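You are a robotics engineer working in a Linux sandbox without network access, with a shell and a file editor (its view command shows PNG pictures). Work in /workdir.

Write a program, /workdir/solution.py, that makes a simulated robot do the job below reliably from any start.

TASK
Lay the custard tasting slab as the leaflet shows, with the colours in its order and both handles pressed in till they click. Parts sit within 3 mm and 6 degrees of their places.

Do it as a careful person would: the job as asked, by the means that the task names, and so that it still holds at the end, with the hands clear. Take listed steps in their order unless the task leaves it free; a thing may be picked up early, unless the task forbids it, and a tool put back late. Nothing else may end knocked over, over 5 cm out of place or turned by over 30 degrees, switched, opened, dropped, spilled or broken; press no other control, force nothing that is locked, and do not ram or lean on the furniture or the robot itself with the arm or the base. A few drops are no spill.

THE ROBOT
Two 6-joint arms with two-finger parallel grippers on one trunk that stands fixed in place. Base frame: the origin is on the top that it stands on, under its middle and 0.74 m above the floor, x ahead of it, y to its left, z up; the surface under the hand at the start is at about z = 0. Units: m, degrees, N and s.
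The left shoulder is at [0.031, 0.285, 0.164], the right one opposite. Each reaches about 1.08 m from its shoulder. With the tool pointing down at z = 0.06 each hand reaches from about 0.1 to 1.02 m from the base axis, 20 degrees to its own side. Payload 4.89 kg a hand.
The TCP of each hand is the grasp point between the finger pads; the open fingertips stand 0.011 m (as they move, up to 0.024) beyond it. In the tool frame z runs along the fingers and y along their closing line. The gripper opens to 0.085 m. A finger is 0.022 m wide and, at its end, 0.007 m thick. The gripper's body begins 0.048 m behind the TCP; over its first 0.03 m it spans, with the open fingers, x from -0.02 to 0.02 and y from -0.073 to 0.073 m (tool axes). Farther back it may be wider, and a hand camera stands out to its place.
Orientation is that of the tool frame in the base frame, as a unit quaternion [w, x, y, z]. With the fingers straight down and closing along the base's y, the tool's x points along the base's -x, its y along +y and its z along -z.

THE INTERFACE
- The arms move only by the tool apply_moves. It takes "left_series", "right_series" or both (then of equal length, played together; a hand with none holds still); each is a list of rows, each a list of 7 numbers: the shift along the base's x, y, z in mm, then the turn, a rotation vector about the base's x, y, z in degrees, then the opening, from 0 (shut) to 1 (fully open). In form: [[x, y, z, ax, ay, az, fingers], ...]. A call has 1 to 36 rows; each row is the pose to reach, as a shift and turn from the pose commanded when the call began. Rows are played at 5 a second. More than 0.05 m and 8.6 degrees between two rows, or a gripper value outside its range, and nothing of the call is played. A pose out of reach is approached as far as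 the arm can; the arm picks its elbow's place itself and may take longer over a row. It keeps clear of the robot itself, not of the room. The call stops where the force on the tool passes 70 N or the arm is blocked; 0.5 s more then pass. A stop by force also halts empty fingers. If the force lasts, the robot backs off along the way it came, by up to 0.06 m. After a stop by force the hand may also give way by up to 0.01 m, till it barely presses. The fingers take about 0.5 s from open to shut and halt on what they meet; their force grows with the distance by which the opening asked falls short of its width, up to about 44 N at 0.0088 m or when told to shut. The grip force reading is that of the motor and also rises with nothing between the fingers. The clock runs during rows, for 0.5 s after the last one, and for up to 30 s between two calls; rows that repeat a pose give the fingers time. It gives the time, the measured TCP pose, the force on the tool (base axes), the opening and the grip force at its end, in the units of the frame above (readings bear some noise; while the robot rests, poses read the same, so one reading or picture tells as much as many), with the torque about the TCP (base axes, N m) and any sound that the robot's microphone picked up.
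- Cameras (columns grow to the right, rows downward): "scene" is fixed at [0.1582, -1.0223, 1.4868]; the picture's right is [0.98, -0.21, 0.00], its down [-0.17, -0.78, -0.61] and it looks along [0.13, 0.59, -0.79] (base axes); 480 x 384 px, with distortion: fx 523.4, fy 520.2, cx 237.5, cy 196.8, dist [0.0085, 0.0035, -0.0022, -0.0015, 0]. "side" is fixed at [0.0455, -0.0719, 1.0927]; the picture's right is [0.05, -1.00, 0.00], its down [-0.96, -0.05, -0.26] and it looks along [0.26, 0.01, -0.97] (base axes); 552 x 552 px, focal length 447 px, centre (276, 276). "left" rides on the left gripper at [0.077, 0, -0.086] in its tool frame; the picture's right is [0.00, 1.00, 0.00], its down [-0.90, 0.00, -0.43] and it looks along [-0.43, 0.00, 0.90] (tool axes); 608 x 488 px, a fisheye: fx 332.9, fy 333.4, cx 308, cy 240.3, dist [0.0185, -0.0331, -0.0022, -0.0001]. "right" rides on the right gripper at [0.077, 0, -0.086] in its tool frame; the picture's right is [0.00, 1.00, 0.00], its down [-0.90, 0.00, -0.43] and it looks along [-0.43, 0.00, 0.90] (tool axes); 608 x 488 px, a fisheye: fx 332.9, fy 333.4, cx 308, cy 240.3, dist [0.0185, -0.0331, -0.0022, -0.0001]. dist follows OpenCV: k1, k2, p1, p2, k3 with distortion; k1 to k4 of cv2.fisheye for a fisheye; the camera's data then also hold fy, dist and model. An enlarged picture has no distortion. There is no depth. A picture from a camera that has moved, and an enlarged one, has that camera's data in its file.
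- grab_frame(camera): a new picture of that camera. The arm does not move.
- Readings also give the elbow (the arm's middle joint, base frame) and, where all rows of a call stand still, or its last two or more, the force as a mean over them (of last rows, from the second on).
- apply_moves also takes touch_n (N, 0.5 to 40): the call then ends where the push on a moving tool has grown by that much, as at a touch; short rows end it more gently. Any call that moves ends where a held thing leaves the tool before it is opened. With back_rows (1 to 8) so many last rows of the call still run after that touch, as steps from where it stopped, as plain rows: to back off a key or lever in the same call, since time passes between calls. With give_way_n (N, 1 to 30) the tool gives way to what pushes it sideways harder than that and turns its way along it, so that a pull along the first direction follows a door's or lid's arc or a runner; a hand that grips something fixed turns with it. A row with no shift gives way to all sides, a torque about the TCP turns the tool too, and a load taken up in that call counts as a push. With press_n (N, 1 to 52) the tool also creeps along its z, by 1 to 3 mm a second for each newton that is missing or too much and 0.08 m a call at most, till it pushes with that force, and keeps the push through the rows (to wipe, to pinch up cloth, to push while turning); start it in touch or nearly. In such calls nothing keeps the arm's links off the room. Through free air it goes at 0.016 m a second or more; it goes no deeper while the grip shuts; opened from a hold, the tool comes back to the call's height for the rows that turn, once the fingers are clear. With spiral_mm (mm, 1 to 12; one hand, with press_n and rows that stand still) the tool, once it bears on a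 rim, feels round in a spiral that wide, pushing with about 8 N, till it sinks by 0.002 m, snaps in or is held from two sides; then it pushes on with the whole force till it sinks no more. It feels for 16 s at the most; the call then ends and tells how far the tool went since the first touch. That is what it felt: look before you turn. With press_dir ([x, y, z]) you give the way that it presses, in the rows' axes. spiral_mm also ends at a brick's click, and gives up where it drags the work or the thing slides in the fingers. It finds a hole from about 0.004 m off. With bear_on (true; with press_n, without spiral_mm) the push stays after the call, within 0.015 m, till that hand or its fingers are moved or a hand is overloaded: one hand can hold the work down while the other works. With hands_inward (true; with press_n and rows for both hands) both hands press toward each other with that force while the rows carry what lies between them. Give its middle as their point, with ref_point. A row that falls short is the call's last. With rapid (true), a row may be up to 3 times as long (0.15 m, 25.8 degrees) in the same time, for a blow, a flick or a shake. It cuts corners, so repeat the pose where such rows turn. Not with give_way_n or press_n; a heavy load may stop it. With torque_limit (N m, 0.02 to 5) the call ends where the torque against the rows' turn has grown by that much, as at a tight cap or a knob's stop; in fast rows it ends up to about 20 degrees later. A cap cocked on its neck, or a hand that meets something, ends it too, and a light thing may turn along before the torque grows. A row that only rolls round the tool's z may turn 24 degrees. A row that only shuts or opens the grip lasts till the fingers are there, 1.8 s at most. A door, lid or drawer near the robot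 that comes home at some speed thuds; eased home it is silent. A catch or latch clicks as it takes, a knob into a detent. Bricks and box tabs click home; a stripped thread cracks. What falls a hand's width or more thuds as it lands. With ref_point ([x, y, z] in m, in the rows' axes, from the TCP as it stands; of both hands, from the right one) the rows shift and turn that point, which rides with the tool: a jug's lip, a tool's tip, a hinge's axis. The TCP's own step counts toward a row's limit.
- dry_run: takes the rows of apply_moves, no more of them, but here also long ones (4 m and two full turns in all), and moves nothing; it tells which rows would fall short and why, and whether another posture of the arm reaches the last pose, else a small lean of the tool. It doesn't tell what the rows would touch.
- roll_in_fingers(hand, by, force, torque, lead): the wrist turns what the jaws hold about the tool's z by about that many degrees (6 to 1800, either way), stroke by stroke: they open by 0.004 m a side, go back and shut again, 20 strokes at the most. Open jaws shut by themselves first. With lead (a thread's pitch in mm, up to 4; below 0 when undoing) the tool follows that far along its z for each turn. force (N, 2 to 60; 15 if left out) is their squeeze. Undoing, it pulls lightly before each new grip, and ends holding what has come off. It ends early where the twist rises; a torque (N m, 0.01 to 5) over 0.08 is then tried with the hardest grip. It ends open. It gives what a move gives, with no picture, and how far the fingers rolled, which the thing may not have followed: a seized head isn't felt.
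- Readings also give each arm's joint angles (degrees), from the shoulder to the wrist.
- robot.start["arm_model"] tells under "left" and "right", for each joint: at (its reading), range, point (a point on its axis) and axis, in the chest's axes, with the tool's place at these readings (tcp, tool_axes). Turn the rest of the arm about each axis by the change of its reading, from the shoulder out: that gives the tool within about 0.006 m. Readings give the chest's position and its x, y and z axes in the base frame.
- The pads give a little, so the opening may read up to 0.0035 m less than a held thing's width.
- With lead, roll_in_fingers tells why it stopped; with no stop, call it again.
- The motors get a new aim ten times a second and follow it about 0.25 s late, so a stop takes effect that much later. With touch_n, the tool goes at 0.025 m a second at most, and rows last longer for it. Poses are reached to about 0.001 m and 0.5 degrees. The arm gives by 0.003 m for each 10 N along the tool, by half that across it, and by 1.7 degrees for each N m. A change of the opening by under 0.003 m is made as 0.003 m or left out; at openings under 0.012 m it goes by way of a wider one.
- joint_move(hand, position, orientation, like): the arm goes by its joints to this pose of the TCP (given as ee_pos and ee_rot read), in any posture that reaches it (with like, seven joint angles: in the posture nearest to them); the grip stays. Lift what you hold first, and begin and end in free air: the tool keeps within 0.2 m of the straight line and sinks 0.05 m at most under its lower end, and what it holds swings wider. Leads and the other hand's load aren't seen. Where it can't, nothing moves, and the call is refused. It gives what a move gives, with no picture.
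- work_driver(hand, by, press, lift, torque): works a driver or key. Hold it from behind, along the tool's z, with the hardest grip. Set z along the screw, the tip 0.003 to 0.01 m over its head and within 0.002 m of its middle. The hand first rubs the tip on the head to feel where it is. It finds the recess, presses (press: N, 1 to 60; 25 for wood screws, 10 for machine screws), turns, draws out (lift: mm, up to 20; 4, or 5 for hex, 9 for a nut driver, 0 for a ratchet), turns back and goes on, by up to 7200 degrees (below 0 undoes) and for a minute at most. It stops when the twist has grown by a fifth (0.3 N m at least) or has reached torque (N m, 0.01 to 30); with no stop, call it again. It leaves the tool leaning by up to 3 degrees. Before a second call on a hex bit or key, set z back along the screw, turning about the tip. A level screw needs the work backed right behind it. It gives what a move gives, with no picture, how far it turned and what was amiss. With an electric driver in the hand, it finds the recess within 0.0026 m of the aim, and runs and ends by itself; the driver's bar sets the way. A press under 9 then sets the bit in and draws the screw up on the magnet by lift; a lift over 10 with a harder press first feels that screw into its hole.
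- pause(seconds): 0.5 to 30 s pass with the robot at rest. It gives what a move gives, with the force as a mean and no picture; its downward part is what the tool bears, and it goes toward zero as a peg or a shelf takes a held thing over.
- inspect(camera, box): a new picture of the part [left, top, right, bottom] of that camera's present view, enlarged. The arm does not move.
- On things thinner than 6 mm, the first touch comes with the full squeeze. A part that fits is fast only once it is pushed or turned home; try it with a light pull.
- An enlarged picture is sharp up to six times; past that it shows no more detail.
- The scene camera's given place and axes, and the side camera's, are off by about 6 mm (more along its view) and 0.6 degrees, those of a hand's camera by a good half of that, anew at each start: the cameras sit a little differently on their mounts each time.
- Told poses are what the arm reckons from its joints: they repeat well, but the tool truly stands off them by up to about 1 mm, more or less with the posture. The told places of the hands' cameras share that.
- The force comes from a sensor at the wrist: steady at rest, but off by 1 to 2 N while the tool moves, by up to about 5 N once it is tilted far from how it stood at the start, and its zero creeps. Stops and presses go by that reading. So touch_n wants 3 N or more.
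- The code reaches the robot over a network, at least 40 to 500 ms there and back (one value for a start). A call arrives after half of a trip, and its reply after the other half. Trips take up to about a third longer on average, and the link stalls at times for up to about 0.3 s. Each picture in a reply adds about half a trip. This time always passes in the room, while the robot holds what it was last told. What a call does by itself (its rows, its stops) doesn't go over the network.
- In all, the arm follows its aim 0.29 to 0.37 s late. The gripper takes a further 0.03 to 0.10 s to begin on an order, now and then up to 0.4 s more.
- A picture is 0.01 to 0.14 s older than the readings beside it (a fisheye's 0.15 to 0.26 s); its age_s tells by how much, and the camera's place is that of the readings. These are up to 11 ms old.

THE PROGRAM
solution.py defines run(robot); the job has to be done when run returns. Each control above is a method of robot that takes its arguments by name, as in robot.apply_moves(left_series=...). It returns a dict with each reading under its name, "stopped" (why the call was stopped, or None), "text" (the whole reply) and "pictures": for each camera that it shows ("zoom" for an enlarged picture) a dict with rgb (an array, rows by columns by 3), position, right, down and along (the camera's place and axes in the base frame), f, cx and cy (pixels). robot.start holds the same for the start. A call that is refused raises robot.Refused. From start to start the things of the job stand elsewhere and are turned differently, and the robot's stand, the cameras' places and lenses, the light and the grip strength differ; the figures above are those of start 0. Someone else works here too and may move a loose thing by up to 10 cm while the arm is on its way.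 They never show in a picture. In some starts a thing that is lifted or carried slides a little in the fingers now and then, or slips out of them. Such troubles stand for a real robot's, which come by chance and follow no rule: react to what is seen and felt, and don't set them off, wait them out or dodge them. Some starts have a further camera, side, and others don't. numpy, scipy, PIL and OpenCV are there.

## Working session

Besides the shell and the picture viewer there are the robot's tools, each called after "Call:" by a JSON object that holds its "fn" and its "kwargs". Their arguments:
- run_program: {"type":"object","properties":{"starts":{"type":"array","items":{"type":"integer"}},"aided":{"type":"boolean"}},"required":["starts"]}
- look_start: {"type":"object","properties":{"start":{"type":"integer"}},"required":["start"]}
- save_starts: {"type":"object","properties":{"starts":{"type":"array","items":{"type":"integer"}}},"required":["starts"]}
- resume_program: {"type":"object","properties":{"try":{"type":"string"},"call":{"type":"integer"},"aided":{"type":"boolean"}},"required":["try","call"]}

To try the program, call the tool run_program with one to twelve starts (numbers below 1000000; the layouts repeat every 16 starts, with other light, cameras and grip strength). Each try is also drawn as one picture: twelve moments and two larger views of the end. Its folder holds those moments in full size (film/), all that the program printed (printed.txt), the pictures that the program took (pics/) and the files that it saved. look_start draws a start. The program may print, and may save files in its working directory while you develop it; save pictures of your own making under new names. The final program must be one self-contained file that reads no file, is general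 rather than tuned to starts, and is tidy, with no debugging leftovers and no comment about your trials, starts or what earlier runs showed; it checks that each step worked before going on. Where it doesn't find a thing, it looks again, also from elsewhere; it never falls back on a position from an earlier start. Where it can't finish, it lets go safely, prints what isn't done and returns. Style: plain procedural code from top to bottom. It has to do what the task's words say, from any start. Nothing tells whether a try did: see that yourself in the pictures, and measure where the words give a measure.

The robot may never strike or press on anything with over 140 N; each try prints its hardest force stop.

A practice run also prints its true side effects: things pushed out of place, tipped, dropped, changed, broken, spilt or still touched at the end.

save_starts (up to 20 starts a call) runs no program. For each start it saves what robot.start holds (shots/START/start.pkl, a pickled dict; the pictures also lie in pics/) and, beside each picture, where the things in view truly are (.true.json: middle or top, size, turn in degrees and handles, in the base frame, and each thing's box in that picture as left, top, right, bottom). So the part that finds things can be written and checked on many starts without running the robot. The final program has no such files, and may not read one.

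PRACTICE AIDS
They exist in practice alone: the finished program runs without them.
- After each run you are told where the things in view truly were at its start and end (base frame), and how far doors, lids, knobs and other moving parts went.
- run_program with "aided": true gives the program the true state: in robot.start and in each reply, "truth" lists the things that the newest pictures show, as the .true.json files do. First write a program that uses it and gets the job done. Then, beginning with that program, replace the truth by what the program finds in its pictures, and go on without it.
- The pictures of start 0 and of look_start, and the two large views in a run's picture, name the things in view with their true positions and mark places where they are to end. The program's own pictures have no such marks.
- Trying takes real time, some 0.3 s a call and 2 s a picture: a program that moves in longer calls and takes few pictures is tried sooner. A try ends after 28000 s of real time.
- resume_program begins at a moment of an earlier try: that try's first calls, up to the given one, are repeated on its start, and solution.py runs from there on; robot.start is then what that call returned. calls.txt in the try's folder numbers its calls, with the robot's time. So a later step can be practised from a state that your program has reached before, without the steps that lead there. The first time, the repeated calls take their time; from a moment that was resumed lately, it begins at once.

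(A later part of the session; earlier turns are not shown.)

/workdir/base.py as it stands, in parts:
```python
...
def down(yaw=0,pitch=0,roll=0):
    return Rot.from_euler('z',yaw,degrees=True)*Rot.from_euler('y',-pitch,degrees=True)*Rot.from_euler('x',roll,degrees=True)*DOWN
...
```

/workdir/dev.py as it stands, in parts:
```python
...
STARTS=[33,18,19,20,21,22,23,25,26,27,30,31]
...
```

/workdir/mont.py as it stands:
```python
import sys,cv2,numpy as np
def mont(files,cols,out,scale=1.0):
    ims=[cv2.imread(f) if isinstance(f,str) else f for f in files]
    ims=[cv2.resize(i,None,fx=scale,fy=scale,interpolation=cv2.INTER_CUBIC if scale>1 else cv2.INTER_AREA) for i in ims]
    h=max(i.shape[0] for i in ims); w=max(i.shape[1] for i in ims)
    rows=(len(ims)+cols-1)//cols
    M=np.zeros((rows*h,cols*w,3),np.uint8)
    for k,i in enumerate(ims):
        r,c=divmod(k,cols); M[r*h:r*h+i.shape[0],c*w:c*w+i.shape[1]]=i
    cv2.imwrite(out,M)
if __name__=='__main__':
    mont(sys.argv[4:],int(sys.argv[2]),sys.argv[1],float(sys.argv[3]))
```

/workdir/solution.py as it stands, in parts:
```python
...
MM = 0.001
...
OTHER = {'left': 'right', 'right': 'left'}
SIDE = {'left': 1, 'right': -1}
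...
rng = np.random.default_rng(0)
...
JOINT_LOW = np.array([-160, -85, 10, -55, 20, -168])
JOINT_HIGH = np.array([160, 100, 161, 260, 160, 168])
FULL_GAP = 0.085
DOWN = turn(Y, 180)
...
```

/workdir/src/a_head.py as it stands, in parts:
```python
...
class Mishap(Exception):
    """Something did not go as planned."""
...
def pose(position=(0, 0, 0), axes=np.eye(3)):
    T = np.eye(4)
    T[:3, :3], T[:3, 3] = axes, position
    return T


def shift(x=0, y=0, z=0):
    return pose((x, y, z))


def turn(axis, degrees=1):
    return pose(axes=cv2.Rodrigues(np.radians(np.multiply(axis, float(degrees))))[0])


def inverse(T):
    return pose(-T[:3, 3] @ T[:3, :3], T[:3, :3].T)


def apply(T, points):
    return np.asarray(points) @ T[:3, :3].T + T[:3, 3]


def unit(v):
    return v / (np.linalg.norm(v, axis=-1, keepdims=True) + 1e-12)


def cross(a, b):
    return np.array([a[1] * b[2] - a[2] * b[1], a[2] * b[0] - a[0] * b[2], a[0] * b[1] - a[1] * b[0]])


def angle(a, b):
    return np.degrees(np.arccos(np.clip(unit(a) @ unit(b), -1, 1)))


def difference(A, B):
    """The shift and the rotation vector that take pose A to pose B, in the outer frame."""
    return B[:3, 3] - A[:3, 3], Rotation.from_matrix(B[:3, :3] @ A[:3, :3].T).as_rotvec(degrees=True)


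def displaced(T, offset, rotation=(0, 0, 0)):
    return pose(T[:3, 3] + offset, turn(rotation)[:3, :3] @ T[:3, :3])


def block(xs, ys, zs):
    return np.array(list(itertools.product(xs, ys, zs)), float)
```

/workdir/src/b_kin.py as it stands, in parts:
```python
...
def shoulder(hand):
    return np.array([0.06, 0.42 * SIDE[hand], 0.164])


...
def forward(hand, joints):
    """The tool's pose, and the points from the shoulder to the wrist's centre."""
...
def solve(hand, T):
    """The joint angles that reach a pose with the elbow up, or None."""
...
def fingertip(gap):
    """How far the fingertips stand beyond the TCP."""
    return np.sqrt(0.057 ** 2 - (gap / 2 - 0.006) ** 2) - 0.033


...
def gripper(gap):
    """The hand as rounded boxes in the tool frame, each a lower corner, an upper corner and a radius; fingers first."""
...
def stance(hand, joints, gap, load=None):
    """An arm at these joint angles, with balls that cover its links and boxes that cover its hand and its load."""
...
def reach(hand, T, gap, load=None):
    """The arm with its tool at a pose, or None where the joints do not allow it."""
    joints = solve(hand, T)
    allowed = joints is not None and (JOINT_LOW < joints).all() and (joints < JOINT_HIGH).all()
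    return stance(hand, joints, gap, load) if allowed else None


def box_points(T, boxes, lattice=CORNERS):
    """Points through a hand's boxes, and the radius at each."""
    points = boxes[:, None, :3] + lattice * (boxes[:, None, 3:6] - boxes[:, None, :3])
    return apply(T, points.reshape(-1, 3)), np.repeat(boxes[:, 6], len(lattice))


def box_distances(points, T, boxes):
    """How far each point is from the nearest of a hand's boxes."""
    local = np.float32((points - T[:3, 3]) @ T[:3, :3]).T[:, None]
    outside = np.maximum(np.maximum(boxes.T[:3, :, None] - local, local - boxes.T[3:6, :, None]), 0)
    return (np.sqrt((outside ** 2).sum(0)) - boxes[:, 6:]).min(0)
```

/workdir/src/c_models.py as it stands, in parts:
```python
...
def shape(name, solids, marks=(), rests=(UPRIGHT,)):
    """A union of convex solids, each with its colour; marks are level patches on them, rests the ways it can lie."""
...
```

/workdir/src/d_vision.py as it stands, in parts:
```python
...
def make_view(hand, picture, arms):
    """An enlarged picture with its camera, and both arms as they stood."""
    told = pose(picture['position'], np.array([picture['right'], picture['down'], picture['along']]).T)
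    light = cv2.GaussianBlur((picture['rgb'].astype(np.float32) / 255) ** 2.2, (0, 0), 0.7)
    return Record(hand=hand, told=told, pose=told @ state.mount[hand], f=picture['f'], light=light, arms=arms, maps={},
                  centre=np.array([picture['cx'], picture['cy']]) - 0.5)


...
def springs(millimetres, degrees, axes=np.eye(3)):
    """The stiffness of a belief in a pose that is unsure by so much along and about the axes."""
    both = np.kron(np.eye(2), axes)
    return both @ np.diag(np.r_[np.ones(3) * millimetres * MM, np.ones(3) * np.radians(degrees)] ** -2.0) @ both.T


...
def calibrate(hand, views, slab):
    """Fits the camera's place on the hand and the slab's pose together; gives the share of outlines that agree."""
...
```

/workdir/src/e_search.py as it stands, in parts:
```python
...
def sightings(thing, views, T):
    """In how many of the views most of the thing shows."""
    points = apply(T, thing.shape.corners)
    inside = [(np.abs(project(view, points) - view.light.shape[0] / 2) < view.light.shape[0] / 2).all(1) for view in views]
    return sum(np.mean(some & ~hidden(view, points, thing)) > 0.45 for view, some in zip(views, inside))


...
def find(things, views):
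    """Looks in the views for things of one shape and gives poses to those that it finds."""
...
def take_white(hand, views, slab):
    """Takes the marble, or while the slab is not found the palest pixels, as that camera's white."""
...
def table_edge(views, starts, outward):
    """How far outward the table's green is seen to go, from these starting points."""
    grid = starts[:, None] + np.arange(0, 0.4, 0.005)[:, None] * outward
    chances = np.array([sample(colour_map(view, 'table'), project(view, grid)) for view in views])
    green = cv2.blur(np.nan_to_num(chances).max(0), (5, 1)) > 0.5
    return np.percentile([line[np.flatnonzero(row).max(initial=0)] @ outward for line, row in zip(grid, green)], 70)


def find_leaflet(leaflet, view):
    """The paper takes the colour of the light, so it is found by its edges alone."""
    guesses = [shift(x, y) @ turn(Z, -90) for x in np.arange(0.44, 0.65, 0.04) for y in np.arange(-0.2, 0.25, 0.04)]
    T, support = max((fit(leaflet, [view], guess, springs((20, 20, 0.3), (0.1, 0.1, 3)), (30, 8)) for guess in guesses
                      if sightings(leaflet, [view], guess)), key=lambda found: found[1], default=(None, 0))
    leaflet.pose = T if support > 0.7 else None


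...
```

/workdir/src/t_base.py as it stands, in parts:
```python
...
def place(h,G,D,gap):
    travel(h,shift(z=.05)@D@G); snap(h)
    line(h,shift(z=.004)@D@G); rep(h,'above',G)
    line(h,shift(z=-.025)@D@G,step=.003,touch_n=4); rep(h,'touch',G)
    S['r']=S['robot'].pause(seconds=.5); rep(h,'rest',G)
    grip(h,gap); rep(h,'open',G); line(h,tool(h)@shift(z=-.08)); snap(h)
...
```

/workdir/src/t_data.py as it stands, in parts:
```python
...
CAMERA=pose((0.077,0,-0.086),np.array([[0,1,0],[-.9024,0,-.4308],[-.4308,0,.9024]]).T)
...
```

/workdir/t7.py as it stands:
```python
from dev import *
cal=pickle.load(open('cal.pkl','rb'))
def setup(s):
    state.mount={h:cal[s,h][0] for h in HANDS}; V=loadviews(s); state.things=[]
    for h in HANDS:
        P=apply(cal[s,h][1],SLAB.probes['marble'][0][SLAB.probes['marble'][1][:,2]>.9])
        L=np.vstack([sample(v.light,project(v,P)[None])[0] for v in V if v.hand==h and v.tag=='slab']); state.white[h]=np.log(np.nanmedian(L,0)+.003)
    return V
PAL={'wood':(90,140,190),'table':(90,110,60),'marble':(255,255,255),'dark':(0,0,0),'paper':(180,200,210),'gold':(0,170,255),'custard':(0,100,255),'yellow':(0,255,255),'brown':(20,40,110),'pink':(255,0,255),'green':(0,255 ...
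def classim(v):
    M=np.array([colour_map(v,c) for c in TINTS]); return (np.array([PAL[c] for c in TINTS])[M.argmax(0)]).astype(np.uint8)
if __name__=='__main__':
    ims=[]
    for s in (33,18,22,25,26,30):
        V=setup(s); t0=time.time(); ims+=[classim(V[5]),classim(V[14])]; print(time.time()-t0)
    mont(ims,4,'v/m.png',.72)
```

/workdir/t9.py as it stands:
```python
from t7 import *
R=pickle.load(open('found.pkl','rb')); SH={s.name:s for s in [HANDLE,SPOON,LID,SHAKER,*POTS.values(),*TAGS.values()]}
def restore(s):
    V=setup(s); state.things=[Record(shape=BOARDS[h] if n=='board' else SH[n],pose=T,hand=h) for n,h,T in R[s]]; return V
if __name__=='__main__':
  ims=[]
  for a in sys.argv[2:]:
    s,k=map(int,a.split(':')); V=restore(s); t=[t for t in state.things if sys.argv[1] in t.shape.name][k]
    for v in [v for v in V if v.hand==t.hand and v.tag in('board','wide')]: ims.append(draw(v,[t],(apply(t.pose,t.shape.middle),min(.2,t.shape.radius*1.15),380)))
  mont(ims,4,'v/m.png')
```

```bash
cd /workdir && cat > src/f_room.py <<'E'


# ---------------------------------------------------------------- room to move

TRANSIT, BACK_OFF = 0.09, 0.05
PARKED = np.array([-10, -10, 70, 60, 90, 0])
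TRUNK, TRUNK_RADIUS = (0.03, 0), 0.05


def surroundings(left_out=None):
    """Points on all that stands about, from the lowest to the highest."""
    absent = [left_out] + [hold.thing for hold in state.holds.values()]
    points = np.vstack([apply(thing.pose, thing.shape.skin) for thing in state.things
                        if thing.pose is not None and not any(thing is other for other in absent)])
    points = points[points[:, 2] > 2 * MM]
    return points[np.argsort(points[:, 2])]


def above(points, height):
    return points[np.searchsorted(points[:, 2], height):]


def underside(T, boxes):
    corners, radii = box_points(T, boxes)
    return (corners[:, 2] - radii).min()


def risen(T, boxes):
    """The pose, raised if need be so that the hand passes over any loose part."""
    return shift(z=max(0, TRANSIT - underside(T, boxes))) @ T


def hand_room(points, T, boxes, enough=0.02):
    """How far a hand is from the points and from the table, up to what is enough."""
    height = underside(T, boxes)
    points = above(points, height - enough)
    low, high = (boxes[:, :3] - boxes[:, 6:]).min(0), (boxes[:, 3:6] + boxes[:, 6:]).max(0)
    near = (np.abs((points - T[:3, 3]) @ T[:3, :3] - (low + high) / 2) < (high - low) / 2 + enough).all(1)
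    return box_distances(points[near], T, boxes).min(initial=min(height, enough))


def arm_room(arm, points):
    """The room that an arm has to spare from the walls, the trunk, the things and itself."""
    corners, radii = box_points(arm.pose, arm.boxes)
    centres, radii = np.vstack([corners, arm.balls])[:, :2], np.append(radii, np.full(len(arm.balls), LINK_RADIUS))
    wrist = arm.balls[-5:]
    return min((state.walls - centres - radii[:, None]).min(), (np.hypot(*(centres - TRUNK).T) - radii).min() - TRUNK_RADIUS,
               cdist(wrist, above(points, wrist[:, 2].min() - 0.1)).min(initial=wrist[:, 2].min()) - LINK_RADIUS - 0.01,
               box_distances(arm.balls[:11], arm.pose, arm.boxes).min() - 0.092)


def hands_apart(A, a_boxes, B, b_boxes):
    sides = ((*box_points(A, a_boxes, LATTICE), B, b_boxes), (*box_points(B, b_boxes, LATTICE), A, a_boxes))
    return min((box_distances(points, T, boxes) - radii).min() for points, radii, T, boxes in sides)


def arms_apart(a, b):
    """The room between two arms; their links are given 2 cm more than their hands."""
    links = min(cdist(a.balls, b.balls).min() - LINK_RADIUS, box_distances(a.balls, b.pose, b.boxes).min(),
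                box_distances(b.balls, a.pose, a.boxes).min()) - LINK_RADIUS - 0.02
    return links if links > 0.3 else min(links, hands_apart(a.pose, a.boxes, b.pose, b.boxes))


def rows_through(hand, corners):
    """Joint angles along straight legs in joint space, as far apart as rows may be."""
    rows = []
    for first, last in zip(corners, corners[1:]):
        shares = np.linspace(0, 1, 25)
        poses = [forward(hand, first + share * (last - first))[0] for share in shares]
        steps = [max(np.linalg.norm(offset) / 0.036, np.linalg.norm(rotation) / 6.5) + 1e-6
                 for offset, rotation in map(difference, poses, poses[1:])]
        run = np.append(0, np.cumsum(steps))
        rows += [first + share * (last - first) for share in np.interp(np.linspace(0, run[-1], int(run[-1]) + 2)[1:], run, shares)]
    return rows


def route(first, last, other, gap, load):
    """Tool poses that take an arm from one stance to another, clear of everything; None if no way is found."""
    hand, points = first.hand, surroundings()

    def spare(arm):
        return np.array([arm_room(arm, points), hand_room(points, arm.pose, arm.boxes) - 0.018,
                         underside(arm.pose, arm.boxes) - TRANSIT + 0.01, arms_apart(arm, other) - 0.02,
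                         0 if load is None else (max(angle(end.pose[:3, 2], -Z) for end in (first, last)) + 10
                                                 - angle(arm.pose[:3, 2], -Z)) * MM])

    ends = [(arm.pose[:3, 3], spare(arm)) for arm in (first, last)]

    def is_clear(arm):
        needed = [np.minimum(0, room + 0.15 * max(0, np.linalg.norm(arm.pose[:3, 3] - at) - 0.03)) for at, room in ends]
        return (spare(arm) > np.minimum(*needed) - 2 * MM).all()

    detours = [[reach(hand, shift(z=height) @ arm.pose, gap) for arm in (first, last)] for height in (0.04, 0.1, 0.18)]
    detours += [[reach(hand, arm.pose @ shift(z=-0.08), gap) for arm in (first, last)]]
    detours = [[], [PARKED]] + [[arm.joints for arm in arms if arm] for arms in detours]
    for _ in range(60):
        middle = forward(hand, first.joints + rng.uniform(0.2, 0.8) * (last.joints - first.joints))[0]
        arm = reach(hand, displaced(middle, rng.normal((0, 0, 0.08), 0.08), rng.normal(0, 8, 3)), gap)
        if arm and is_clear(arm):
            detours.append([arm.joints])
        if len(detours) == 6 and all(is_clear(stance(hand, joints, gap, load)) for joints in rows_through(hand, [first.joints, last.joints])):
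            break
    for corners in sorted(([first.joints, *detour, last.joints] for detour in detours), key=lambda c: np.abs(np.diff(c, axis=0)).sum()):
        arms = [stance(hand, joints, gap, load) for joints in rows_through(hand, corners)]
        if all(map(is_clear, arms)):
            return [arm.pose for arm in arms]
    return None
E
python - <<'E'
s=open('/workdir/src/f_room.py').read()
a=s.index("    detours = [[reach(hand, shift(z=height)"); 
s=s[:a]+'''    def detours():
        yield []
        for height in (0.04, 0.1, 0.18):
            yield [reach(hand, shift(z=height) @ arm.pose, gap) for arm in (first, last)]
        for spread in np.linspace(0.03, 0.15, 80):
            middle = forward(hand, first.joints + rng.uniform(0.2, 0.8) * (last.joints - first.joints))[0]
            yield [reach(hand, displaced(middle, rng.normal((0, 0, spread), spread), rng.normal(0, 80 * spread, 3)), gap, load)]
        yield [stance(hand, PARKED, gap, load)]

    for detour in detours():
        if all(arm and is_clear(arm) for arm in detour):
            arms = [stance(hand, joints, gap, load) for joints in rows_through(hand, [arm.joints for arm in (first, *detour, last)])]
            if all(map(is_clear, arms)):
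                return [arm.pose for arm in arms]
    return None
'''
open('/workdir/src/f_room.py','w').write(s)
E
cat > src/g_motion.py <<'E'


# ---------------------------------------------------------------- moving the arms
# state.holds tells for each hand that holds a thing how it does so: its pose is that of the tool in the thing's frame.

def tool(hand):
    w, x, y, z = state.reply[hand + '_ee_rot']
    return pose(state.reply[hand + '_ee_pos'], Rotation.from_quat([x, y, z, w]).as_matrix())


def opening(hand):
    return round(state.reply[hand + '_grip_width'], 4)


def load(hand):
    hold = state.holds.get(hand)
    return apply(inverse(hold.pose), hold.thing.shape.corners) if hold else None


def present(hand, loaded=True):
    joints = solve(hand, tool(hand))
    if joints is None:
        joints = np.delete(state.reply[hand + '_joint angles'], 2)
    return stance(hand, joints, opening(hand), load(hand) if loaded else None)


def has_hold(hand, width):
    return -max(1.6 * MM, min(width / 4, 5 * MM)) < opening(hand) - width < 3 * MM


def send(hand, moves, **options):
    """Plays shifts and turns as one call, and keeps track of what the hands hold."""
    rows = [[*map(float, offset / MM), *map(float, rotation), state.gaps[hand] / FULL_GAP] for offset, rotation in moves]
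    try:
        state.reply = state.robot.apply_moves(**{hand + '_series': rows}, **options)
    except state.robot.Refused as refusal:
        raise Mishap(f'a move was refused: {refusal}') from None
    dev_reply(hand, rows, options)  # dev
    state.clicks += 'snap' in state.reply['text'] or 'click' in state.reply['text']
    for holder, hold in list(state.holds.items()):
        hold.thing.pose = tool(holder) @ inverse(hold.pose)
        if not has_hold(holder, hold.width):
            del state.holds[holder]
            lose(hold.thing)
            raise Mishap(f'the {hold.thing.shape.name} slipped out')


def play(hand, poses, **options):
    """Moves the tool through the poses, and tells whether a touch ended the move."""
    while poses:
        moves = list(itertools.takewhile(lambda move: np.linalg.norm(move[1]) < 150, (difference(tool(hand), T) for T in poses[:36])))
        send(hand, moves, **options)
        if state.reply['stopped'] and 'touch_n' in options:
            return True
        offset, rotation = difference(tool(hand), poses[len(moves) - 1])
        if state.reply['stopped'] or np.linalg.norm(offset) > 0.012 or np.linalg.norm(rotation) > 4:
            raise Mishap(f'the {hand} arm did not get through: {state.reply["stopped"] or "it fell short"}')
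        poses = poses[len(moves):]
    return False


def glide(hand, T, step=0.02, **options):
    """Moves the tool along a straight line, and tells whether a touch ended the move."""
    start = tool(hand)
    offset, rotation = difference(start, T)
    count = int(max(np.linalg.norm(offset) / step, np.linalg.norm(rotation) / 4)) + 1
    return play(hand, [displaced(start, offset * k / count, rotation * k / count) for k in range(1, count + 1)], **options)


def approach(hand, T):
    """Moves the tool slowly along a line that ought to be free."""
    if glide(hand, T, 0.006, touch_n=6) and np.linalg.norm(difference(tool(hand), T)[0]) > 2 * MM:
        raise Mishap(f'the {hand} hand touched something on its way')


def settle(hand, T):
    for _ in range(3):
        offset, rotation = difference(tool(hand), T)
        if np.linalg.norm(offset) > 0.35 * MM or np.linalg.norm(rotation) > 0.3:
            glide(hand, T)


def set_fingers(hand, gap):
    state.gaps[hand] = gap
    send(hand, [(np.zeros(3), np.zeros(3))])


def travel(hand, T):
    """Takes the tool to a pose through free air, with an empty hand wide open; the other arm gives way if it must."""
    gap = opening(hand) if hand in state.holds else FULL_GAP
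    last = reach(hand, T, gap, load(hand))
    if last is None:
        raise Mishap(f'the {hand} arm cannot reach its goal')
    first = stance(hand, present(hand).joints, gap, load(hand))
    poses = route(first, last, present(OTHER[hand]), gap, load(hand))
    if poses is None and OTHER[hand] not in state.holds and not is_parked(OTHER[hand]) and np.abs(last.joints - PARKED).max() > 1:
        park(OTHER[hand])
        poses = route(first, last, present(OTHER[hand]), gap, load(hand))
    if poses is None:
        raise Mishap(f'the {hand} arm finds no free way')
    state.gaps[hand] = 0 if hand in state.holds else FULL_GAP
    play(hand, poses + [T, T])


def is_parked(hand):
    return np.abs(present(hand).joints - PARKED).max() < 2


def park(hand):
    if not is_parked(hand):
        travel(hand, forward(hand, PARKED)[0])


def make_room(hand, poses):
    """Parks the other arm if it is near where this one is about to work."""
    arms = [reach(hand, T, FULL_GAP, load(hand)) for T in poses]
    if any(arm and arms_apart(arm, present(OTHER[hand])) < 0.03 for arm in arms):
        park(OTHER[hand])


def withdraw(hand):
    """Brings a hand out from among the things: an empty one along its fingers first, then upward."""
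    if hand not in state.holds:
        glide(hand, tool(hand) @ shift(z=-BACK_OFF), 0.012)
        glide(hand, risen(tool(hand), gripper(FULL_GAP)))
    else:
        glide(hand, risen(tool(hand), present(hand).boxes), 0.012)
E
cat > src/h_look.py <<'E'


# ---------------------------------------------------------------- looking

def look(hand, target, radius):
    """An enlarged picture of a ball round the target, from where the hand is."""
    lens, local = state.robot.start['pictures'][hand], apply(inverse(tool(hand) @ CAMERA), target)
    size = np.array(lens['rgb'].shape[1::-1])
    half = min(lens['f'] * np.arctan(radius / np.linalg.norm(local)), size[1] / 2)
    centre = (lens['cx'], lens['cy']) + lens['f'] * np.radians(angle(local, Z)) * unit(local[:2])
    centre = np.clip(centre, half, size - half)
    reply = state.robot.inspect(camera=hand, box=[int(edge) for edge in (*(centre - half), *(centre + half))])
    return make_view(hand, reply['pictures']['zoom'], {h: present(h, loaded=False) for h in HANDS})


def bearing(tilt, azimuth):
    return turn(Z, azimuth) @ turn(Y, tilt)


def viewpoint(hand, target, distance, drawback, others, heading=None):
    """The tool's pose for a look at the target; drawback rates the directions to look from, others are arms to avoid."""
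    points, now, best = surroundings(), present(hand).joints, (np.inf, None)
    bearings = [bearing(tilt, azimuth) for tilt in (0, 15, 25, 35, 45, 55, 65) for azimuth in range(0, 360, 15 if tilt else 360)]
    for cost, B in sorted(((drawback(B[:3, 2]), B) for B in bearings), key=lambda entry: entry[0]):
        if cost > best[0]:
            break
        for scale, spin in itertools.product((1, 0.85, 1.2), range(0, 360, 30)):
            T = pose(target) @ B @ shift(z=distance * scale) @ turn(Z, spin) @ turn(X, 170) @ inverse(CAMERA)
            arm = reach(hand, T, FULL_GAP) if angle(T[:3, 2], -Z) < 60 else None
            if arm:
                effort = np.abs(arm.joints - now).max() / 300 if heading is None else angle(T[:3, 1], turn(Z, heading)[:3, 1]) / 60
                total = cost + effort + 3 * abs(scale - 1) + (angle(T[:3, 2], -Z) / 70) ** 2
                if (total < best[0] and arm_room(arm, points) > 0.005 and underside(T, arm.boxes) > TRANSIT
                        and hand_room(points, T, arm.boxes, 0.04) > 0.03 and all(arms_apart(arm, other) > 0.025 for other in others)):
                    best = total, T
    if best[1] is None:
        raise Mishap(f'the {hand} hand finds no place to look from')
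    return best[1]


def look_from(hand, target, radius, distance, tilt=0, azimuth=0, heading=None):
    """Goes as near to that side of the target as the arm can, and takes a picture."""
    other = present(OTHER[hand]) if OTHER[hand] in state.holds else stance(OTHER[hand], PARKED, FULL_GAP)
    T = viewpoint(hand, target, distance, lambda line: (angle(line, bearing(tilt, azimuth)[:3, 2]) / 12) ** 2, [other], heading)
    make_room(hand, [T])
    travel(hand, T)
    return look(hand, target, radius)


def middle(thing):
    return apply(thing.pose, thing.shape.middle)


def lose(thing):
    """Forgets a thing's pose, but for where it was last."""
    if thing.pose is not None:
        thing.last_place, thing.pose = middle(thing), None


def survey(hand, centre, radius, wanted):
    """Looks at a part of the table from all round, checks the parts known there and seeks the wanted things."""
    centre = np.array([*centre[:2], 0.02])
    views = [look_from(hand, centre, 1.2 * radius, 0.2 + radius)]
    views += [look_from(hand, centre, radius, 0.17 + radius, 35, azimuth * SIDE[hand]) for azimuth in (80, 170, -100, -10)]
    doubted = []
    for thing in state.things:
        if thing.shape.loose and thing.pose is not None and not thing.laid and sightings(thing, views, thing.pose) > 2:
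            T, support = fit(thing, views, thing.pose, springs(2, 4), (3,))
            dev_log('recheck', thing.shape.name, support, *difference(thing.pose, T))  # dev
            thing.pose = T if support > 0.7 else thing.pose
            doubted += [(thing, thing.pose)] * (support <= 0.7)
    for thing, _ in doubted:
        lose(thing)
    sought = [thing for thing in state.things if any(thing is other for other in wanted + [thing for thing, _ in doubted])]
    for _, alike in itertools.groupby(sought, lambda thing: id(thing.shape)):
        find(list(alike), views)
    for thing, T in doubted:
        thing.pose = T if thing.pose is None else thing.pose
    dev_views('survey', views, state.things)  # dev


def search(things):
    """Looks for lost things, first where they were last and then all over the table, until one of them is found."""
    spots = [thing.last_place for thing in things if thing.last_place is not None][:1]
    spots += sorted(block((0.27, 0.45), (-0.4, -0.2, 0, 0.22, 0.44), [0]), key=lambda spot: np.linalg.norm(spot - spots[0]) if spots else 0)
    for spot in spots:
        survey('left' if spot[1] > 0.03 else 'right', spot, 0.16, things)
        if any(thing.pose is not None for thing in things):
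            return
    raise Mishap(f'no {things[0].shape.name} was found')


def register(view, spot):
    """Moves the view so that the slab round the spot lies where it is known to be, and gives that correction."""
    slab = state.slab
    T, support = fit(slab, [view], slab.pose, springs(2, 0.25), (3,), apply(inverse(slab.pose), spot))
    dev_log('register', view.hand, support, apply(T @ inverse(slab.pose), spot) - spot, difference(slab.pose, T)[1])  # dev
    if support < 0.5:
        slab.doubted = True
        raise Mishap('the slab is not where it was')
    correction = slab.pose @ inverse(T)
    view.pose = correction @ view.pose
    return correction


def find_slab(hand):
    """Finds the slab, with what is laid on it, and fits the hand's camera to it."""
    slab, before = state.slab, state.slab.pose
    for spot in ((0.37, 0.03), (0.33, -0.1), (0.33, 0.16), (0.27, 0.03)):
        view = look_from(hand, np.array([*spot, 0.02]), 0.26, 0.42, heading=0)
        slab.pose = None
        if hand not in state.white:
            take_white(hand, [view], slab)
        find([slab], [view])
        if slab.pose is None:
            continue
        if state.leaflet.pose is None:
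            state.leaflet_view = look_from(hand, np.array([0.6, slab.pose[1, 3], 0.12]), 0.24, 0.4, 45, 180)
            find_leaflet(state.leaflet, state.leaflet_view)
        views = [view] + [look_from(hand, slab.pose[:3, 3], 0.17, 0.3, tilt, azimuth * SIDE[hand], heading)
                          for tilt, azimuth, heading in ((25, 90, 90), (35, 180, 0), (25, -60, -90))]
        for _ in range(2):
            share = calibrate(hand, views, slab)
            ways = [fit(slab, views, slab.pose @ turn(Z, yaw), springs((2, 2, 0.2), (0.05, 0.05, 1)), (2,)) for yaw in (0, 180)]
            slab.pose, support = max(ways, key=lambda way: way[1])
            dev_log('calibrate', hand, share, [w[1] for w in ways], slab.pose[:3, 3], *difference(np.eye(4), state.mount[hand]))  # dev
        dev_views('slab', views, [slab])  # dev
        if share > 0.7 and support > 0.7:
            take_white(hand, views, slab)
            for thing in state.things:
                if thing.laid:
                    thing.pose = slab.pose @ inverse(before) @ thing.pose
            slab.doubted = False
            return
        state.mount[hand] = np.eye(4)
    slab.pose = before
    raise Mishap('the slab was not found')
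E
cat > src/i_plan.py <<'E'


# ---------------------------------------------------------------- choosing grips
# Every choice has a cost; one that cannot be done is None.

HANDING_OVER = 2.5
ALL_ROUND = range(0, 360, 15)
SLANTS = range(-45, 46, 15)
ACROSS = [side + slant for side in (90, 270) for slant in SLANTS]


def pinches(point, width, depths, leans, cost=0, axes=UPRIGHT, rolls=ALL_ROUND, rod=False, final=True):
    """Grips on a point, with the fingertips so deep beyond it. They roll about the axes' z and lean away from it."""
    point = np.multiply(point, MM)
    return [Record(pose=pose(point) @ axes @ turn(Z, roll) @ turn(Y, lean) @ DOWN @ shift(z=depth * MM - fingertip(width * MM)),
                   point=point, width=width * MM, rod=axes[:3, 2] * rod, final=final, cost=cost + 0.15 * rank, fits=None)
            for (rank, depth), lean, roll in itertools.product(enumerate(depths), leans, rolls)]


@functools.cache
def grips(kind):
    if kind == 'pot':
        return pinches((0, 0, 30), 56.4, [15], SLANTS)
    if kind == 'lid':
        return (pinches((0, 0, 24.5), 16, [7, 4], SLANTS)
                + pinches((0, 0, 7.5), 56, [5], range(90, 271, 15), 1, final=False))
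    if kind == 'shaker':
        return [grip for z in (44, 30, 16) for grip in pinches((0, 0, z), 32.6, [12, 7], ALL_ROUND, (44 - z) / 150)]
    if kind == 'tag':
        return (pinches((0, 0, 28), 3, [9], SLANTS, rolls=(0, 180))
                + pinches((0, 0, 10), 3, [8], range(75, 286, 15), 0.5, rolls=(0, 180), final=False)
                + pinches((0, 0, 10), 43.6, [0.6], (0, 180), 1, turn(X, 90), (90, 270), final=False))
    if kind == 'spoon':
        return [grip for z in (-1, -12, -25, -38) for grip in pinches((0, 0, z), 8.8, [7, 3], ALL_ROUND, abs(z + 12) / 100, rod=True)]
    bar = [pinches((0, y, 0), 9, [9, 5.5, 3.5], ACROSS, abs(y) / 25, turn(X, 90), rod=True, final=abs(y) < 10) for y in (0, -8, 8, -18, 18)]
    legs = [pinches((0, y, -20.5), 9, [9, 5.5, 3.5], ACROSS, 0.2, rod=True, final=False) for y in (-40, 40)]
    return list(itertools.chain(*bar, *legs))


def kind_of(thing):
    return thing.shape.name.split()[-1]


def openings(grip):
    return [max(grip.width + spare, 13 * MM) for spare in (16 * MM, 8 * MM)]


def fits(grip, thing):
    """Whether only the pads meet the thing."""
    if grip.fits is None:
        grip.fits = all(box_distances(thing.shape.skin, grip.pose, gripper(gap)).min() > 0.5 * MM
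                        for gap in (grip.width + 2 * MM, *openings(grip)))
    return grip.fits


def leaning(poses):
    """The cost of the tool's tilt; a tilt along the closing line counts more."""
    tilt, roll = np.degrees([np.arccos(np.clip(-poses[..., 2, 2], -1, 1)), np.arcsin(np.clip(np.abs(poses[..., 2, 1]), 0, 1))])
    return np.where((tilt < 63) & (roll < 33), (tilt / 45) ** 2 + (roll / 25) ** 2, np.inf)


def cheapest(choices, least_costs, evaluate, count=1):
    """The best few choices, evaluated in the order of a cost that each has at least."""
    found = []
    for index in np.argsort(least_costs):
        if least_costs[index] >= (found[count - 1].cost - 0.15 if len(found) >= count else np.inf):
            break
        found = sorted(filter(None, found + [evaluate(choices[index])]), key=lambda choice: choice.cost)
    return found[:count]


def stretch(hand, position):
    return (np.linalg.norm(position - shoulder(hand)) / 0.9) ** 2


def access(hand, T, grip, scene):
    """The cost of working the fingers at a pose among the things, and how wide to open them."""
    key = hand, grip.width, tuple(T[:3].round(4).ravel())
    if key in scene.known:
        return scene.known[key]
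    scene.known[key], arms = None, []
    backed = T @ shift(z=-BACK_OFF)
    for A in (T, backed, risen(backed, gripper(FULL_GAP)), shift(z=TRANSIT) @ T):
        arms.append(reach(hand, A, openings(grip)[0]))
        if arms[-1] is None or np.abs(arms[-1].joints - arms[0].joints).max() > 50 or arm_room(arms[-1], scene.points) < 0:
            return None
    if hand_room(scene.near, T, gripper(grip.width), 2 * MM) < 0.4 * MM:
        return None
    room, gap = max((min(hand_room(scene.near, T @ shift(z=-2 * MM), gripper(gap), 0.008), (gap - grip.width) / 2) + gap / 50, gap)
                    for gap in openings(grip))
    room -= gap / 50
    if room < 1.5 * MM or any(hand_room(scene.points, arm.pose, arm.boxes, 0.01) < 4 * MM for arm in arms[1:]):
        return None
    if arms_apart(arms[0], stance(OTHER[hand], PARKED, FULL_GAP)) < 0.01:
        return None
    margin = min(np.minimum(arm.joints - JOINT_LOW, JOINT_HIGH - arm.joints).min() for arm in arms)
    cost = leaning(T) + stretch(hand, T[:3, 3]) + (2 * MM / room) ** 2 + 1 / (1 + margin) + (arms[0].joints[5] / 400) ** 2
    scene.known[key] = Record(cost=cost, gap=gap)
    return scene.known[key]


def scene_round(position, thing):
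    points = surroundings(thing)
    return Record(points=above(points, 0.03), near=points[np.linalg.norm(points - position, axis=1) < 0.2], known={})


def seats(job):
    """The poses in which a thing is in the job's place."""
    return np.array([state.slab.pose @ job.place @ turn(Z, yaw) for yaw in job.yaws])


def placing(hand, grip, goals, scene):
    """The best way to set a thing down with a grip."""
    def evaluate(goal):
        way = access(hand, goal @ grip.pose, grip, scene)
        return way and Record(cost=way.cost, gap=way.gap, goal=goal, grip=grip)

    least = leaning(goals @ grip.pose) + stretch(hand, goals[0, :3, 3])
    return next(iter(cheapest(goals, least, evaluate)), None) if grip.final else None


def placing_leans(choices, goals):
    poses = np.array([grip.pose for grip in choices])
    return np.where([grip.final for grip in choices], leaning(goals[:, None] @ poses).min(0), np.inf)


def final_grips(hand, thing, goals, scene):
    """The best grips with which a hand could set the thing down."""
    def evaluate(grip):
        way = fits(grip, thing) and placing(hand, grip, goals, scene)
        return way and Record(cost=way.cost + grip.cost, grip=grip)

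    choices = grips(kind_of(thing))
    least = placing_leans(choices, goals) + [grip.cost for grip in choices] + stretch(hand, goals[0, :3, 3])
    return cheapest(choices, least, evaluate, 40 if len(goals) < 3 else 150)


def meeting(giver, held, grip, points):
    """A pose in the air at which one hand can take over a thing that the other holds, or None."""
    taker, a, b = OTHER[giver], held.pose[:3, 2], grip.pose[:3, 2]
    between = pose(axes=np.array([unit(cross(b - a, a + b)), unit(b - a), unit(a + b)]).T)
    for x, y, yaw, pitch in itertools.product((0.24, 0.31), (0, -0.08, 0.08), (0, -25, 25), (0, -20, 20)):
        T = shift(x, y, 0.16) @ turn(Y, pitch) @ turn(Z, yaw + 180 * (taker == 'left')) @ DOWN @ inverse(between)
        arms = [reach(hand, T @ G @ shift(z=-back), FULL_GAP if back else width) for back in (0, 0.1)
                for hand, G, width in ((giver, held.pose, held.width), (taker, grip.pose, grip.width))]
        if (all(arm and arm_room(arm, points) > 0.01 and hand_room(points, arm.pose, arm.boxes, 0.03) > 0.02 for arm in arms)
                and max(np.abs(arms[k].joints - arms[k + 2].joints).max() for k in (0, 1)) < 50 and arms_apart(*arms[:2]) > 2 * MM):
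            return T
    return None


def handing_over(giver, held, takers, points):
    """The best way to pass a held thing to the other hand, given that hand's final grips."""
    def evaluate(taker):
        grip = taker.grip
        rooms = [hands_apart(held.pose, gripper(a), grip.pose, gripper(b))
                 for a, b in ((held.width, openings(grip)[0]), (openings(held)[1], grip.width))]
        T = meeting(giver, held, grip, points) if min(rooms) > 3 * MM else None
        return None if T is None else Record(cost=HANDING_OVER + taker.cost + (3 * MM / min(rooms)) ** 2, grip=grip, pose=T)

    least = [HANDING_OVER + taker.cost if 55 < angle(held.pose[:3, 2], taker.grip.pose[:3, 2]) < 125 else np.inf for taker in takers]
    return next(iter(cheapest(takers, np.array(least), evaluate)), None)


def plan_pick(thing, job):
    """The best hand and grip to pick a thing up with, so that it gets to its place with or without a hand-over."""
    goals, choices = seats(job), grips(kind_of(thing))
    here, there = scene_round(middle(thing), thing), scene_round(goals[0, :3, 3], thing)
    takers = functools.cache(lambda hand: final_grips(hand, thing, goals, there))

    def evaluate(choice):
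        hand, grip, direct = choice
        first = fits(grip, thing) and access(hand, thing.pose @ grip.pose, grip, here)
        then = first and (placing(hand, grip, goals, there) if direct else handing_over(hand, grip, takers(OTHER[hand]), there.points))
        return then and Record(cost=grip.cost + first.cost + then.cost, hand=hand, grip=grip, gap=first.gap)

    picking = leaning(thing.pose @ np.array([grip.pose for grip in choices])) + [grip.cost for grip in choices]
    direct, passed = placing_leans(choices, goals), np.full(len(choices), HANDING_OVER + 0.3)
    least = [picking + stretch(hand, middle(thing)) + then + stretch(placer, goals[0, :3, 3])
             for hand in HANDS for then, placer in ((direct, hand), (passed, OTHER[hand]))]
    ways = [(hand, grip, is_direct) for hand in HANDS for is_direct in (True, False) for grip in choices]
    return next(iter(cheapest(ways, np.concatenate(least), evaluate)), None)
E
cat > t20.py <<'E'
from t9 import *
import dev
def jobs():
    J=[Record(shape=HANDLE,place=shift(x*MM,0,.036),yaws=(0,180)) for x in HANDLE_XS]
    J+=[Record(shape=POTS[c],place=shift(x*MM,POT_Y*MM,-.008),yaws=ALL_ROUND) for c,x in zip(FLAVOURS,POT_XS)]
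    J+=[Record(shape=LID,place=shift(x*MM,POT_Y*MM,.022),yaws=ALL_ROUND) for x in POT_XS]
    J+=[Record(shape=TAGS[c],place=shift(x*MM,SLOT_Y*MM,-.009),yaws=(0,180)) for c,x in zip(FLAVOURS,POT_XS)]
    J+=[Record(shape=SHAKER,place=shift(0,BACK_Y*MM,-.009),yaws=ALL_ROUND)]
    J+=[Record(shape=SPOON,place=shift(x*MM,BACK_Y*MM,.039),yaws=(0,)) for x in SPOON_XS]
    return J
def world(s):
    V=restore(s); state.slab=Record(shape=SLAB,pose=cal[s,'left'][1]); lf=Record(shape=LEAFLET,pose=None); find_leaflet(lf,V[12])
    state.things+=[state.slab,lf]+[Record(shape=POST,pose=shift(.06,y)) for y in (.42,-.42)]
    state.walls=np.array([table_edge(V[13:17],np.array([(.45,y,0) for y in np.linspace(.3,.58,12)]),X)-.04,table_edge(V[13:17],np.array([(x,.45,0) for x in np.linspace(.2,.55,12)]),Y)])
    for t in state.things: t.laid=False
def desc(T): return 't%02d r%02d'%(angle(T[:3,2],-Z),abs(90-angle(T[:3,1],Z)))
if __name__=='__main__':
  for s in [int(a) for a in sys.argv[1:]] or STARTS:
    world(s); print('start',s,state.walls.round(3)); out=[]
    for job in jobs():
        C=[t for t in state.things if t.shape is job.shape and not t.laid and t.pose is not None]
        if not C: continue
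        t=min(C,key=lambda t:np.linalg.norm(middle(t)-seats(job)[0,:3,3])); t0=time.time(); p=plan_pick(t,job)
        if p is None: print('  NONE',t.shape.name,middle(t).round(3),'%.1fs'%(time.time()-t0))
        else:
            sc=scene_round(seats(job)[0,:3,3],t); d=placing(p.hand,p.grip,seats(job),sc)
            txt='%s %s %.1f %s g%d %s'%(t.shape.name,p.hand[0],p.cost,(p.grip.point*1e3).round()[1:],round((p.gap-p.grip.width)*1e3),desc(t.pose@p.grip.pose))
            if d: txt+=' > %s %.1f'%(desc(d.goal@p.grip.pose),d.cost)
            if not d or d.cost>3:
                h=handing_over(p.hand,p.grip,final_grips(OTHER[p.hand],t,seats(job),sc),sc.points)
                txt+=' HO %s %s'%((h.grip.point*1e3).round()[1:],desc(seats(job)[0]@h.grip.pose)) if h else ' noHO'
            if p.cost>1.6 or time.time()-t0>3: print('  ',txt,'%.1fs'%(time.time()-t0),flush=True)
        t.pose=seats(job)[0]; t.laid=True
E
time OMP_NUM_THREADS=1 OPENBLAS_NUM_THREADS=1 python t20.py 33 30
```

```text
start 33 [0.638 0.735]
  NONE handle [ 0.243 -0.293  0.015] 3.4s
   handle r 4.5 [ 40. -20.] g8 t18 r05 HO [0. 0.] t00 r00 2.4s
   spoon r 4.0 [  0. -25.] g16 t01 r01 HO [ 0. -1.] t00 r00 6.3s
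   spoon r 4.0 [  0. -25.] g16 t03 r03 HO [ 0. -1.] t00 r00 4.1s
   spoon r 4.1 [  0. -25.] g16 t02 r02 HO [ 0. -1.] t00 r00 3.5s
   spoon r 4.1 [  0. -25.] g16 t04 r03 HO [ 0. -1.] t00 r00 5.6s
start 30 [0.655 0.73 ]
  NONE handle [ 0.318 -0.266  0.015] 2.0s
  NONE handle [ 0.203 -0.365  0.012] 0.4s
   spoon r 4.2 [  0. -25.] g16 t01 r00 HO [ 0. -1.] t00 r00 6.9s
   spoon r 4.1 [  0. -25.] g16 t02 r02 HO [ 0. -1.] t00 r00 5.3s
   spoon r 4.1 [  0. -25.] g16 t02 r01 HO [ 0. -1.] t00 r00 6.7s
   spoon r 4.0 [  0. -25.] g16 t03 r02 HO [ 0. -1.] t00 r00 8.8s
real	1m5.058s
user	1m4.116s
sys	0m0.350s
```

```bash
cd /workdir && cat > t21.py <<'E'
from t20 import *
from collections import Counter
def why(hand,T,grip,scene):
    arms=[]; backed=T@shift(z=-BACK_OFF)
    r=hand_room(scene.near,T,gripper(grip.width),2*MM)
    if r<.4*MM: return 'closed'
    room=max(hand_room(scene.near,T@shift(z=-2*MM),gripper(g),.008) for g in openings(grip))
    if room<1.5*MM: return 'open'
    for k,A in enumerate((T,backed,risen(backed,gripper(FULL_GAP)),shift(z=TRANSIT)@T)):
        arms.append(reach(hand,A,openings(grip)[0]))
        if arms[-1] is None: return 'reach%d'%k
        if arm_room(arms[-1],scene.points)<0: return 'armroom%d'%k
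    if any(hand_room(scene.points,a.pose,a.boxes,.01)<4*MM for a in arms[1:]): return 'handroom'
    if arms_apart(arms[0],stance(OTHER[hand],PARKED,FULL_GAP))<.01: return 'other'
    return 'ok'
if __name__=='__main__':
  for s in [int(a) for a in sys.argv[2:]]:
    world(s); job=[j for j in jobs() if sys.argv[1] in j.shape.name][0]
    for t in [t for t in state.things if t.shape is job.shape]:
        sc=scene_round(middle(t),t); G=[g for g in grips(kind_of(t)) if np.isfinite(leaning(t.pose@g.pose))]
        if sys.argv[1]=='spoon': G=[g for g,l in zip(G,placing_leans(G,seats(job))) if np.isfinite(l)]
        print(s,middle(t).round(3),'low',apply(t.pose,t.shape.corners)[:,2].min().round(4),len(G),sum(fits(g,t) for g in G))
        for h in HANDS:
            R=[(why(h,t.pose@g.pose,g,sc),g) for g in G if fits(g,t)]
            print('  ',h,Counter(r for r,g in R),Counter(str((g.point*1e3).round()[1:]) for r,g in R if r=='ok'))
E
OMP_NUM_THREADS=1 OPENBLAS_NUM_THREADS=1 python t21.py handle 33 30; OMP_NUM_THREADS=1 OPENBLAS_NUM_THREADS=1 python t21.py spoon 33
```

```text
33 [ 0.243 -0.293  0.015] low 0.0089 1260 686
   left Counter({'closed': 680, 'open': 4, 'ok': 1, 'other': 1}) Counter({'[-18.   0.]': 1})
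   right Counter({'closed': 680, 'open': 4, 'reach0': 1, 'ok': 1}) Counter({'[-18.   0.]': 1})
33 [ 0.313 -0.378  0.012] low -0.0001 1386 882
   left Counter({'closed': 794, 'armroom0': 40, 'open': 26, 'reach0': 22}) Counter()
   right Counter({'closed': 794, 'ok': 36, 'reach0': 26, 'open': 26}) Counter({'[-8.  0.]': 10, '[8. 0.]': 8, '[-18.   0.]': 6, '[18.  0.]': 6, '[0. 0.]': 4, '[ 40. -20.]': 2})
30 [ 0.203 -0.365  0.012] low 0.0007 1386 882
   left Counter({'closed': 835, 'armroom0': 26, 'open': 19, 'reach0': 2}) Counter()
   right Counter({'closed': 835, 'reach0': 27, 'open': 19, 'armroom0': 1}) Counter()
30 [ 0.318 -0.266  0.015] low 0.0086 1470 884
   left Counter({'closed': 884}) Counter()
   right Counter({'closed': 884}) Counter()
33 [ 0.453 -0.232  0.024] low 0.0198 192 190
   left Counter({'closed': 142, 'armroom0': 40, 'reach0': 4, 'open': 2, 'armroom1': 2}) Counter()
   right Counter({'closed': 142, 'armroom1': 16, 'armroom0': 16, 'reach0': 14, 'open': 2}) Counter()
33 [ 0.453 -0.338  0.024] low 0.0198 192 190
   left Counter({'closed': 134, 'reach0': 31, 'armroom0': 16, 'open': 9}) Counter()
   right Counter({'closed': 134, 'armroom0': 21, 'armroom1': 16, 'reach0': 10, 'open': 9}) Counter()
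33 [ 0.453 -0.179  0.024] low 0.0198 224 222
   left Counter({'closed': 179, 'armroom0': 31, 'open': 6, 'armroom1': 6}) Counter()
   right Counter({'closed': 179, 'armroom1': 16, 'reach0': 13, 'armroom0': 8, 'open': 6}) Counter()
33 [ 0.453 -0.285  0.024] low 0.0195 224 222
   left Counter({'closed': 164, 'armroom0': 24, 'reach0': 20, 'open': 14}) Counter()
   right Counter({'closed': 164, 'armroom0': 18, 'armroom1': 16, 'open': 14, 'reach0': 10}) Counter()
```

```bash
cd /workdir && python - <<'E'
from dev import *
import os
print([s for s in range(16) if os.path.exists(f'shots/{s}/pics/000_side.png')])
ims=[]
for s in (0,1,2,3,5,6):
    im=cv2.imread(f'shots/{s}/pics/000_scene.png'); J=json.load(open(f'shots/{s}/pics/000_scene.json'))
    if s==0: print(J)
    R=np.array([J['right'],J['down'],J['along']]); 
    im=cv2.resize(im,None,fx=1.3,fy=1.3)
    for z in np.arange(0,1.1,.1):
        q=R@(np.array([0.03,0,z])-J['position']); u=(q[:2]/q[2]*J['f']+[J['cx'],J['cy']])*1.3
        cv2.circle(im,tuple(int(x) for x in u),2,(0,0,255),-1)
    ims.append(im)
mont(ims,3,'v/m.png')
E
```

```text
[0, 1, 2, 3, 4, 5, 6, 7, 8, 9, 10, 11, 12, 13, 14, 15]
{'position': [0.1582, -1.0223, 1.4868], 'right': [0.978, -0.2087, 0.0], 'down': [-0.1659, -0.7773, -0.6069], 'along': [0.1267, 0.5936, -0.7948], 'f': 523.4, 'cx': 237.5, 'cy': 196.8, 'fy': 520.2, 'dist': [0.0085, 0.0035, -0.0022, -0.0015, 0], 'model': 'radial', 'age_s': 0.107}
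```

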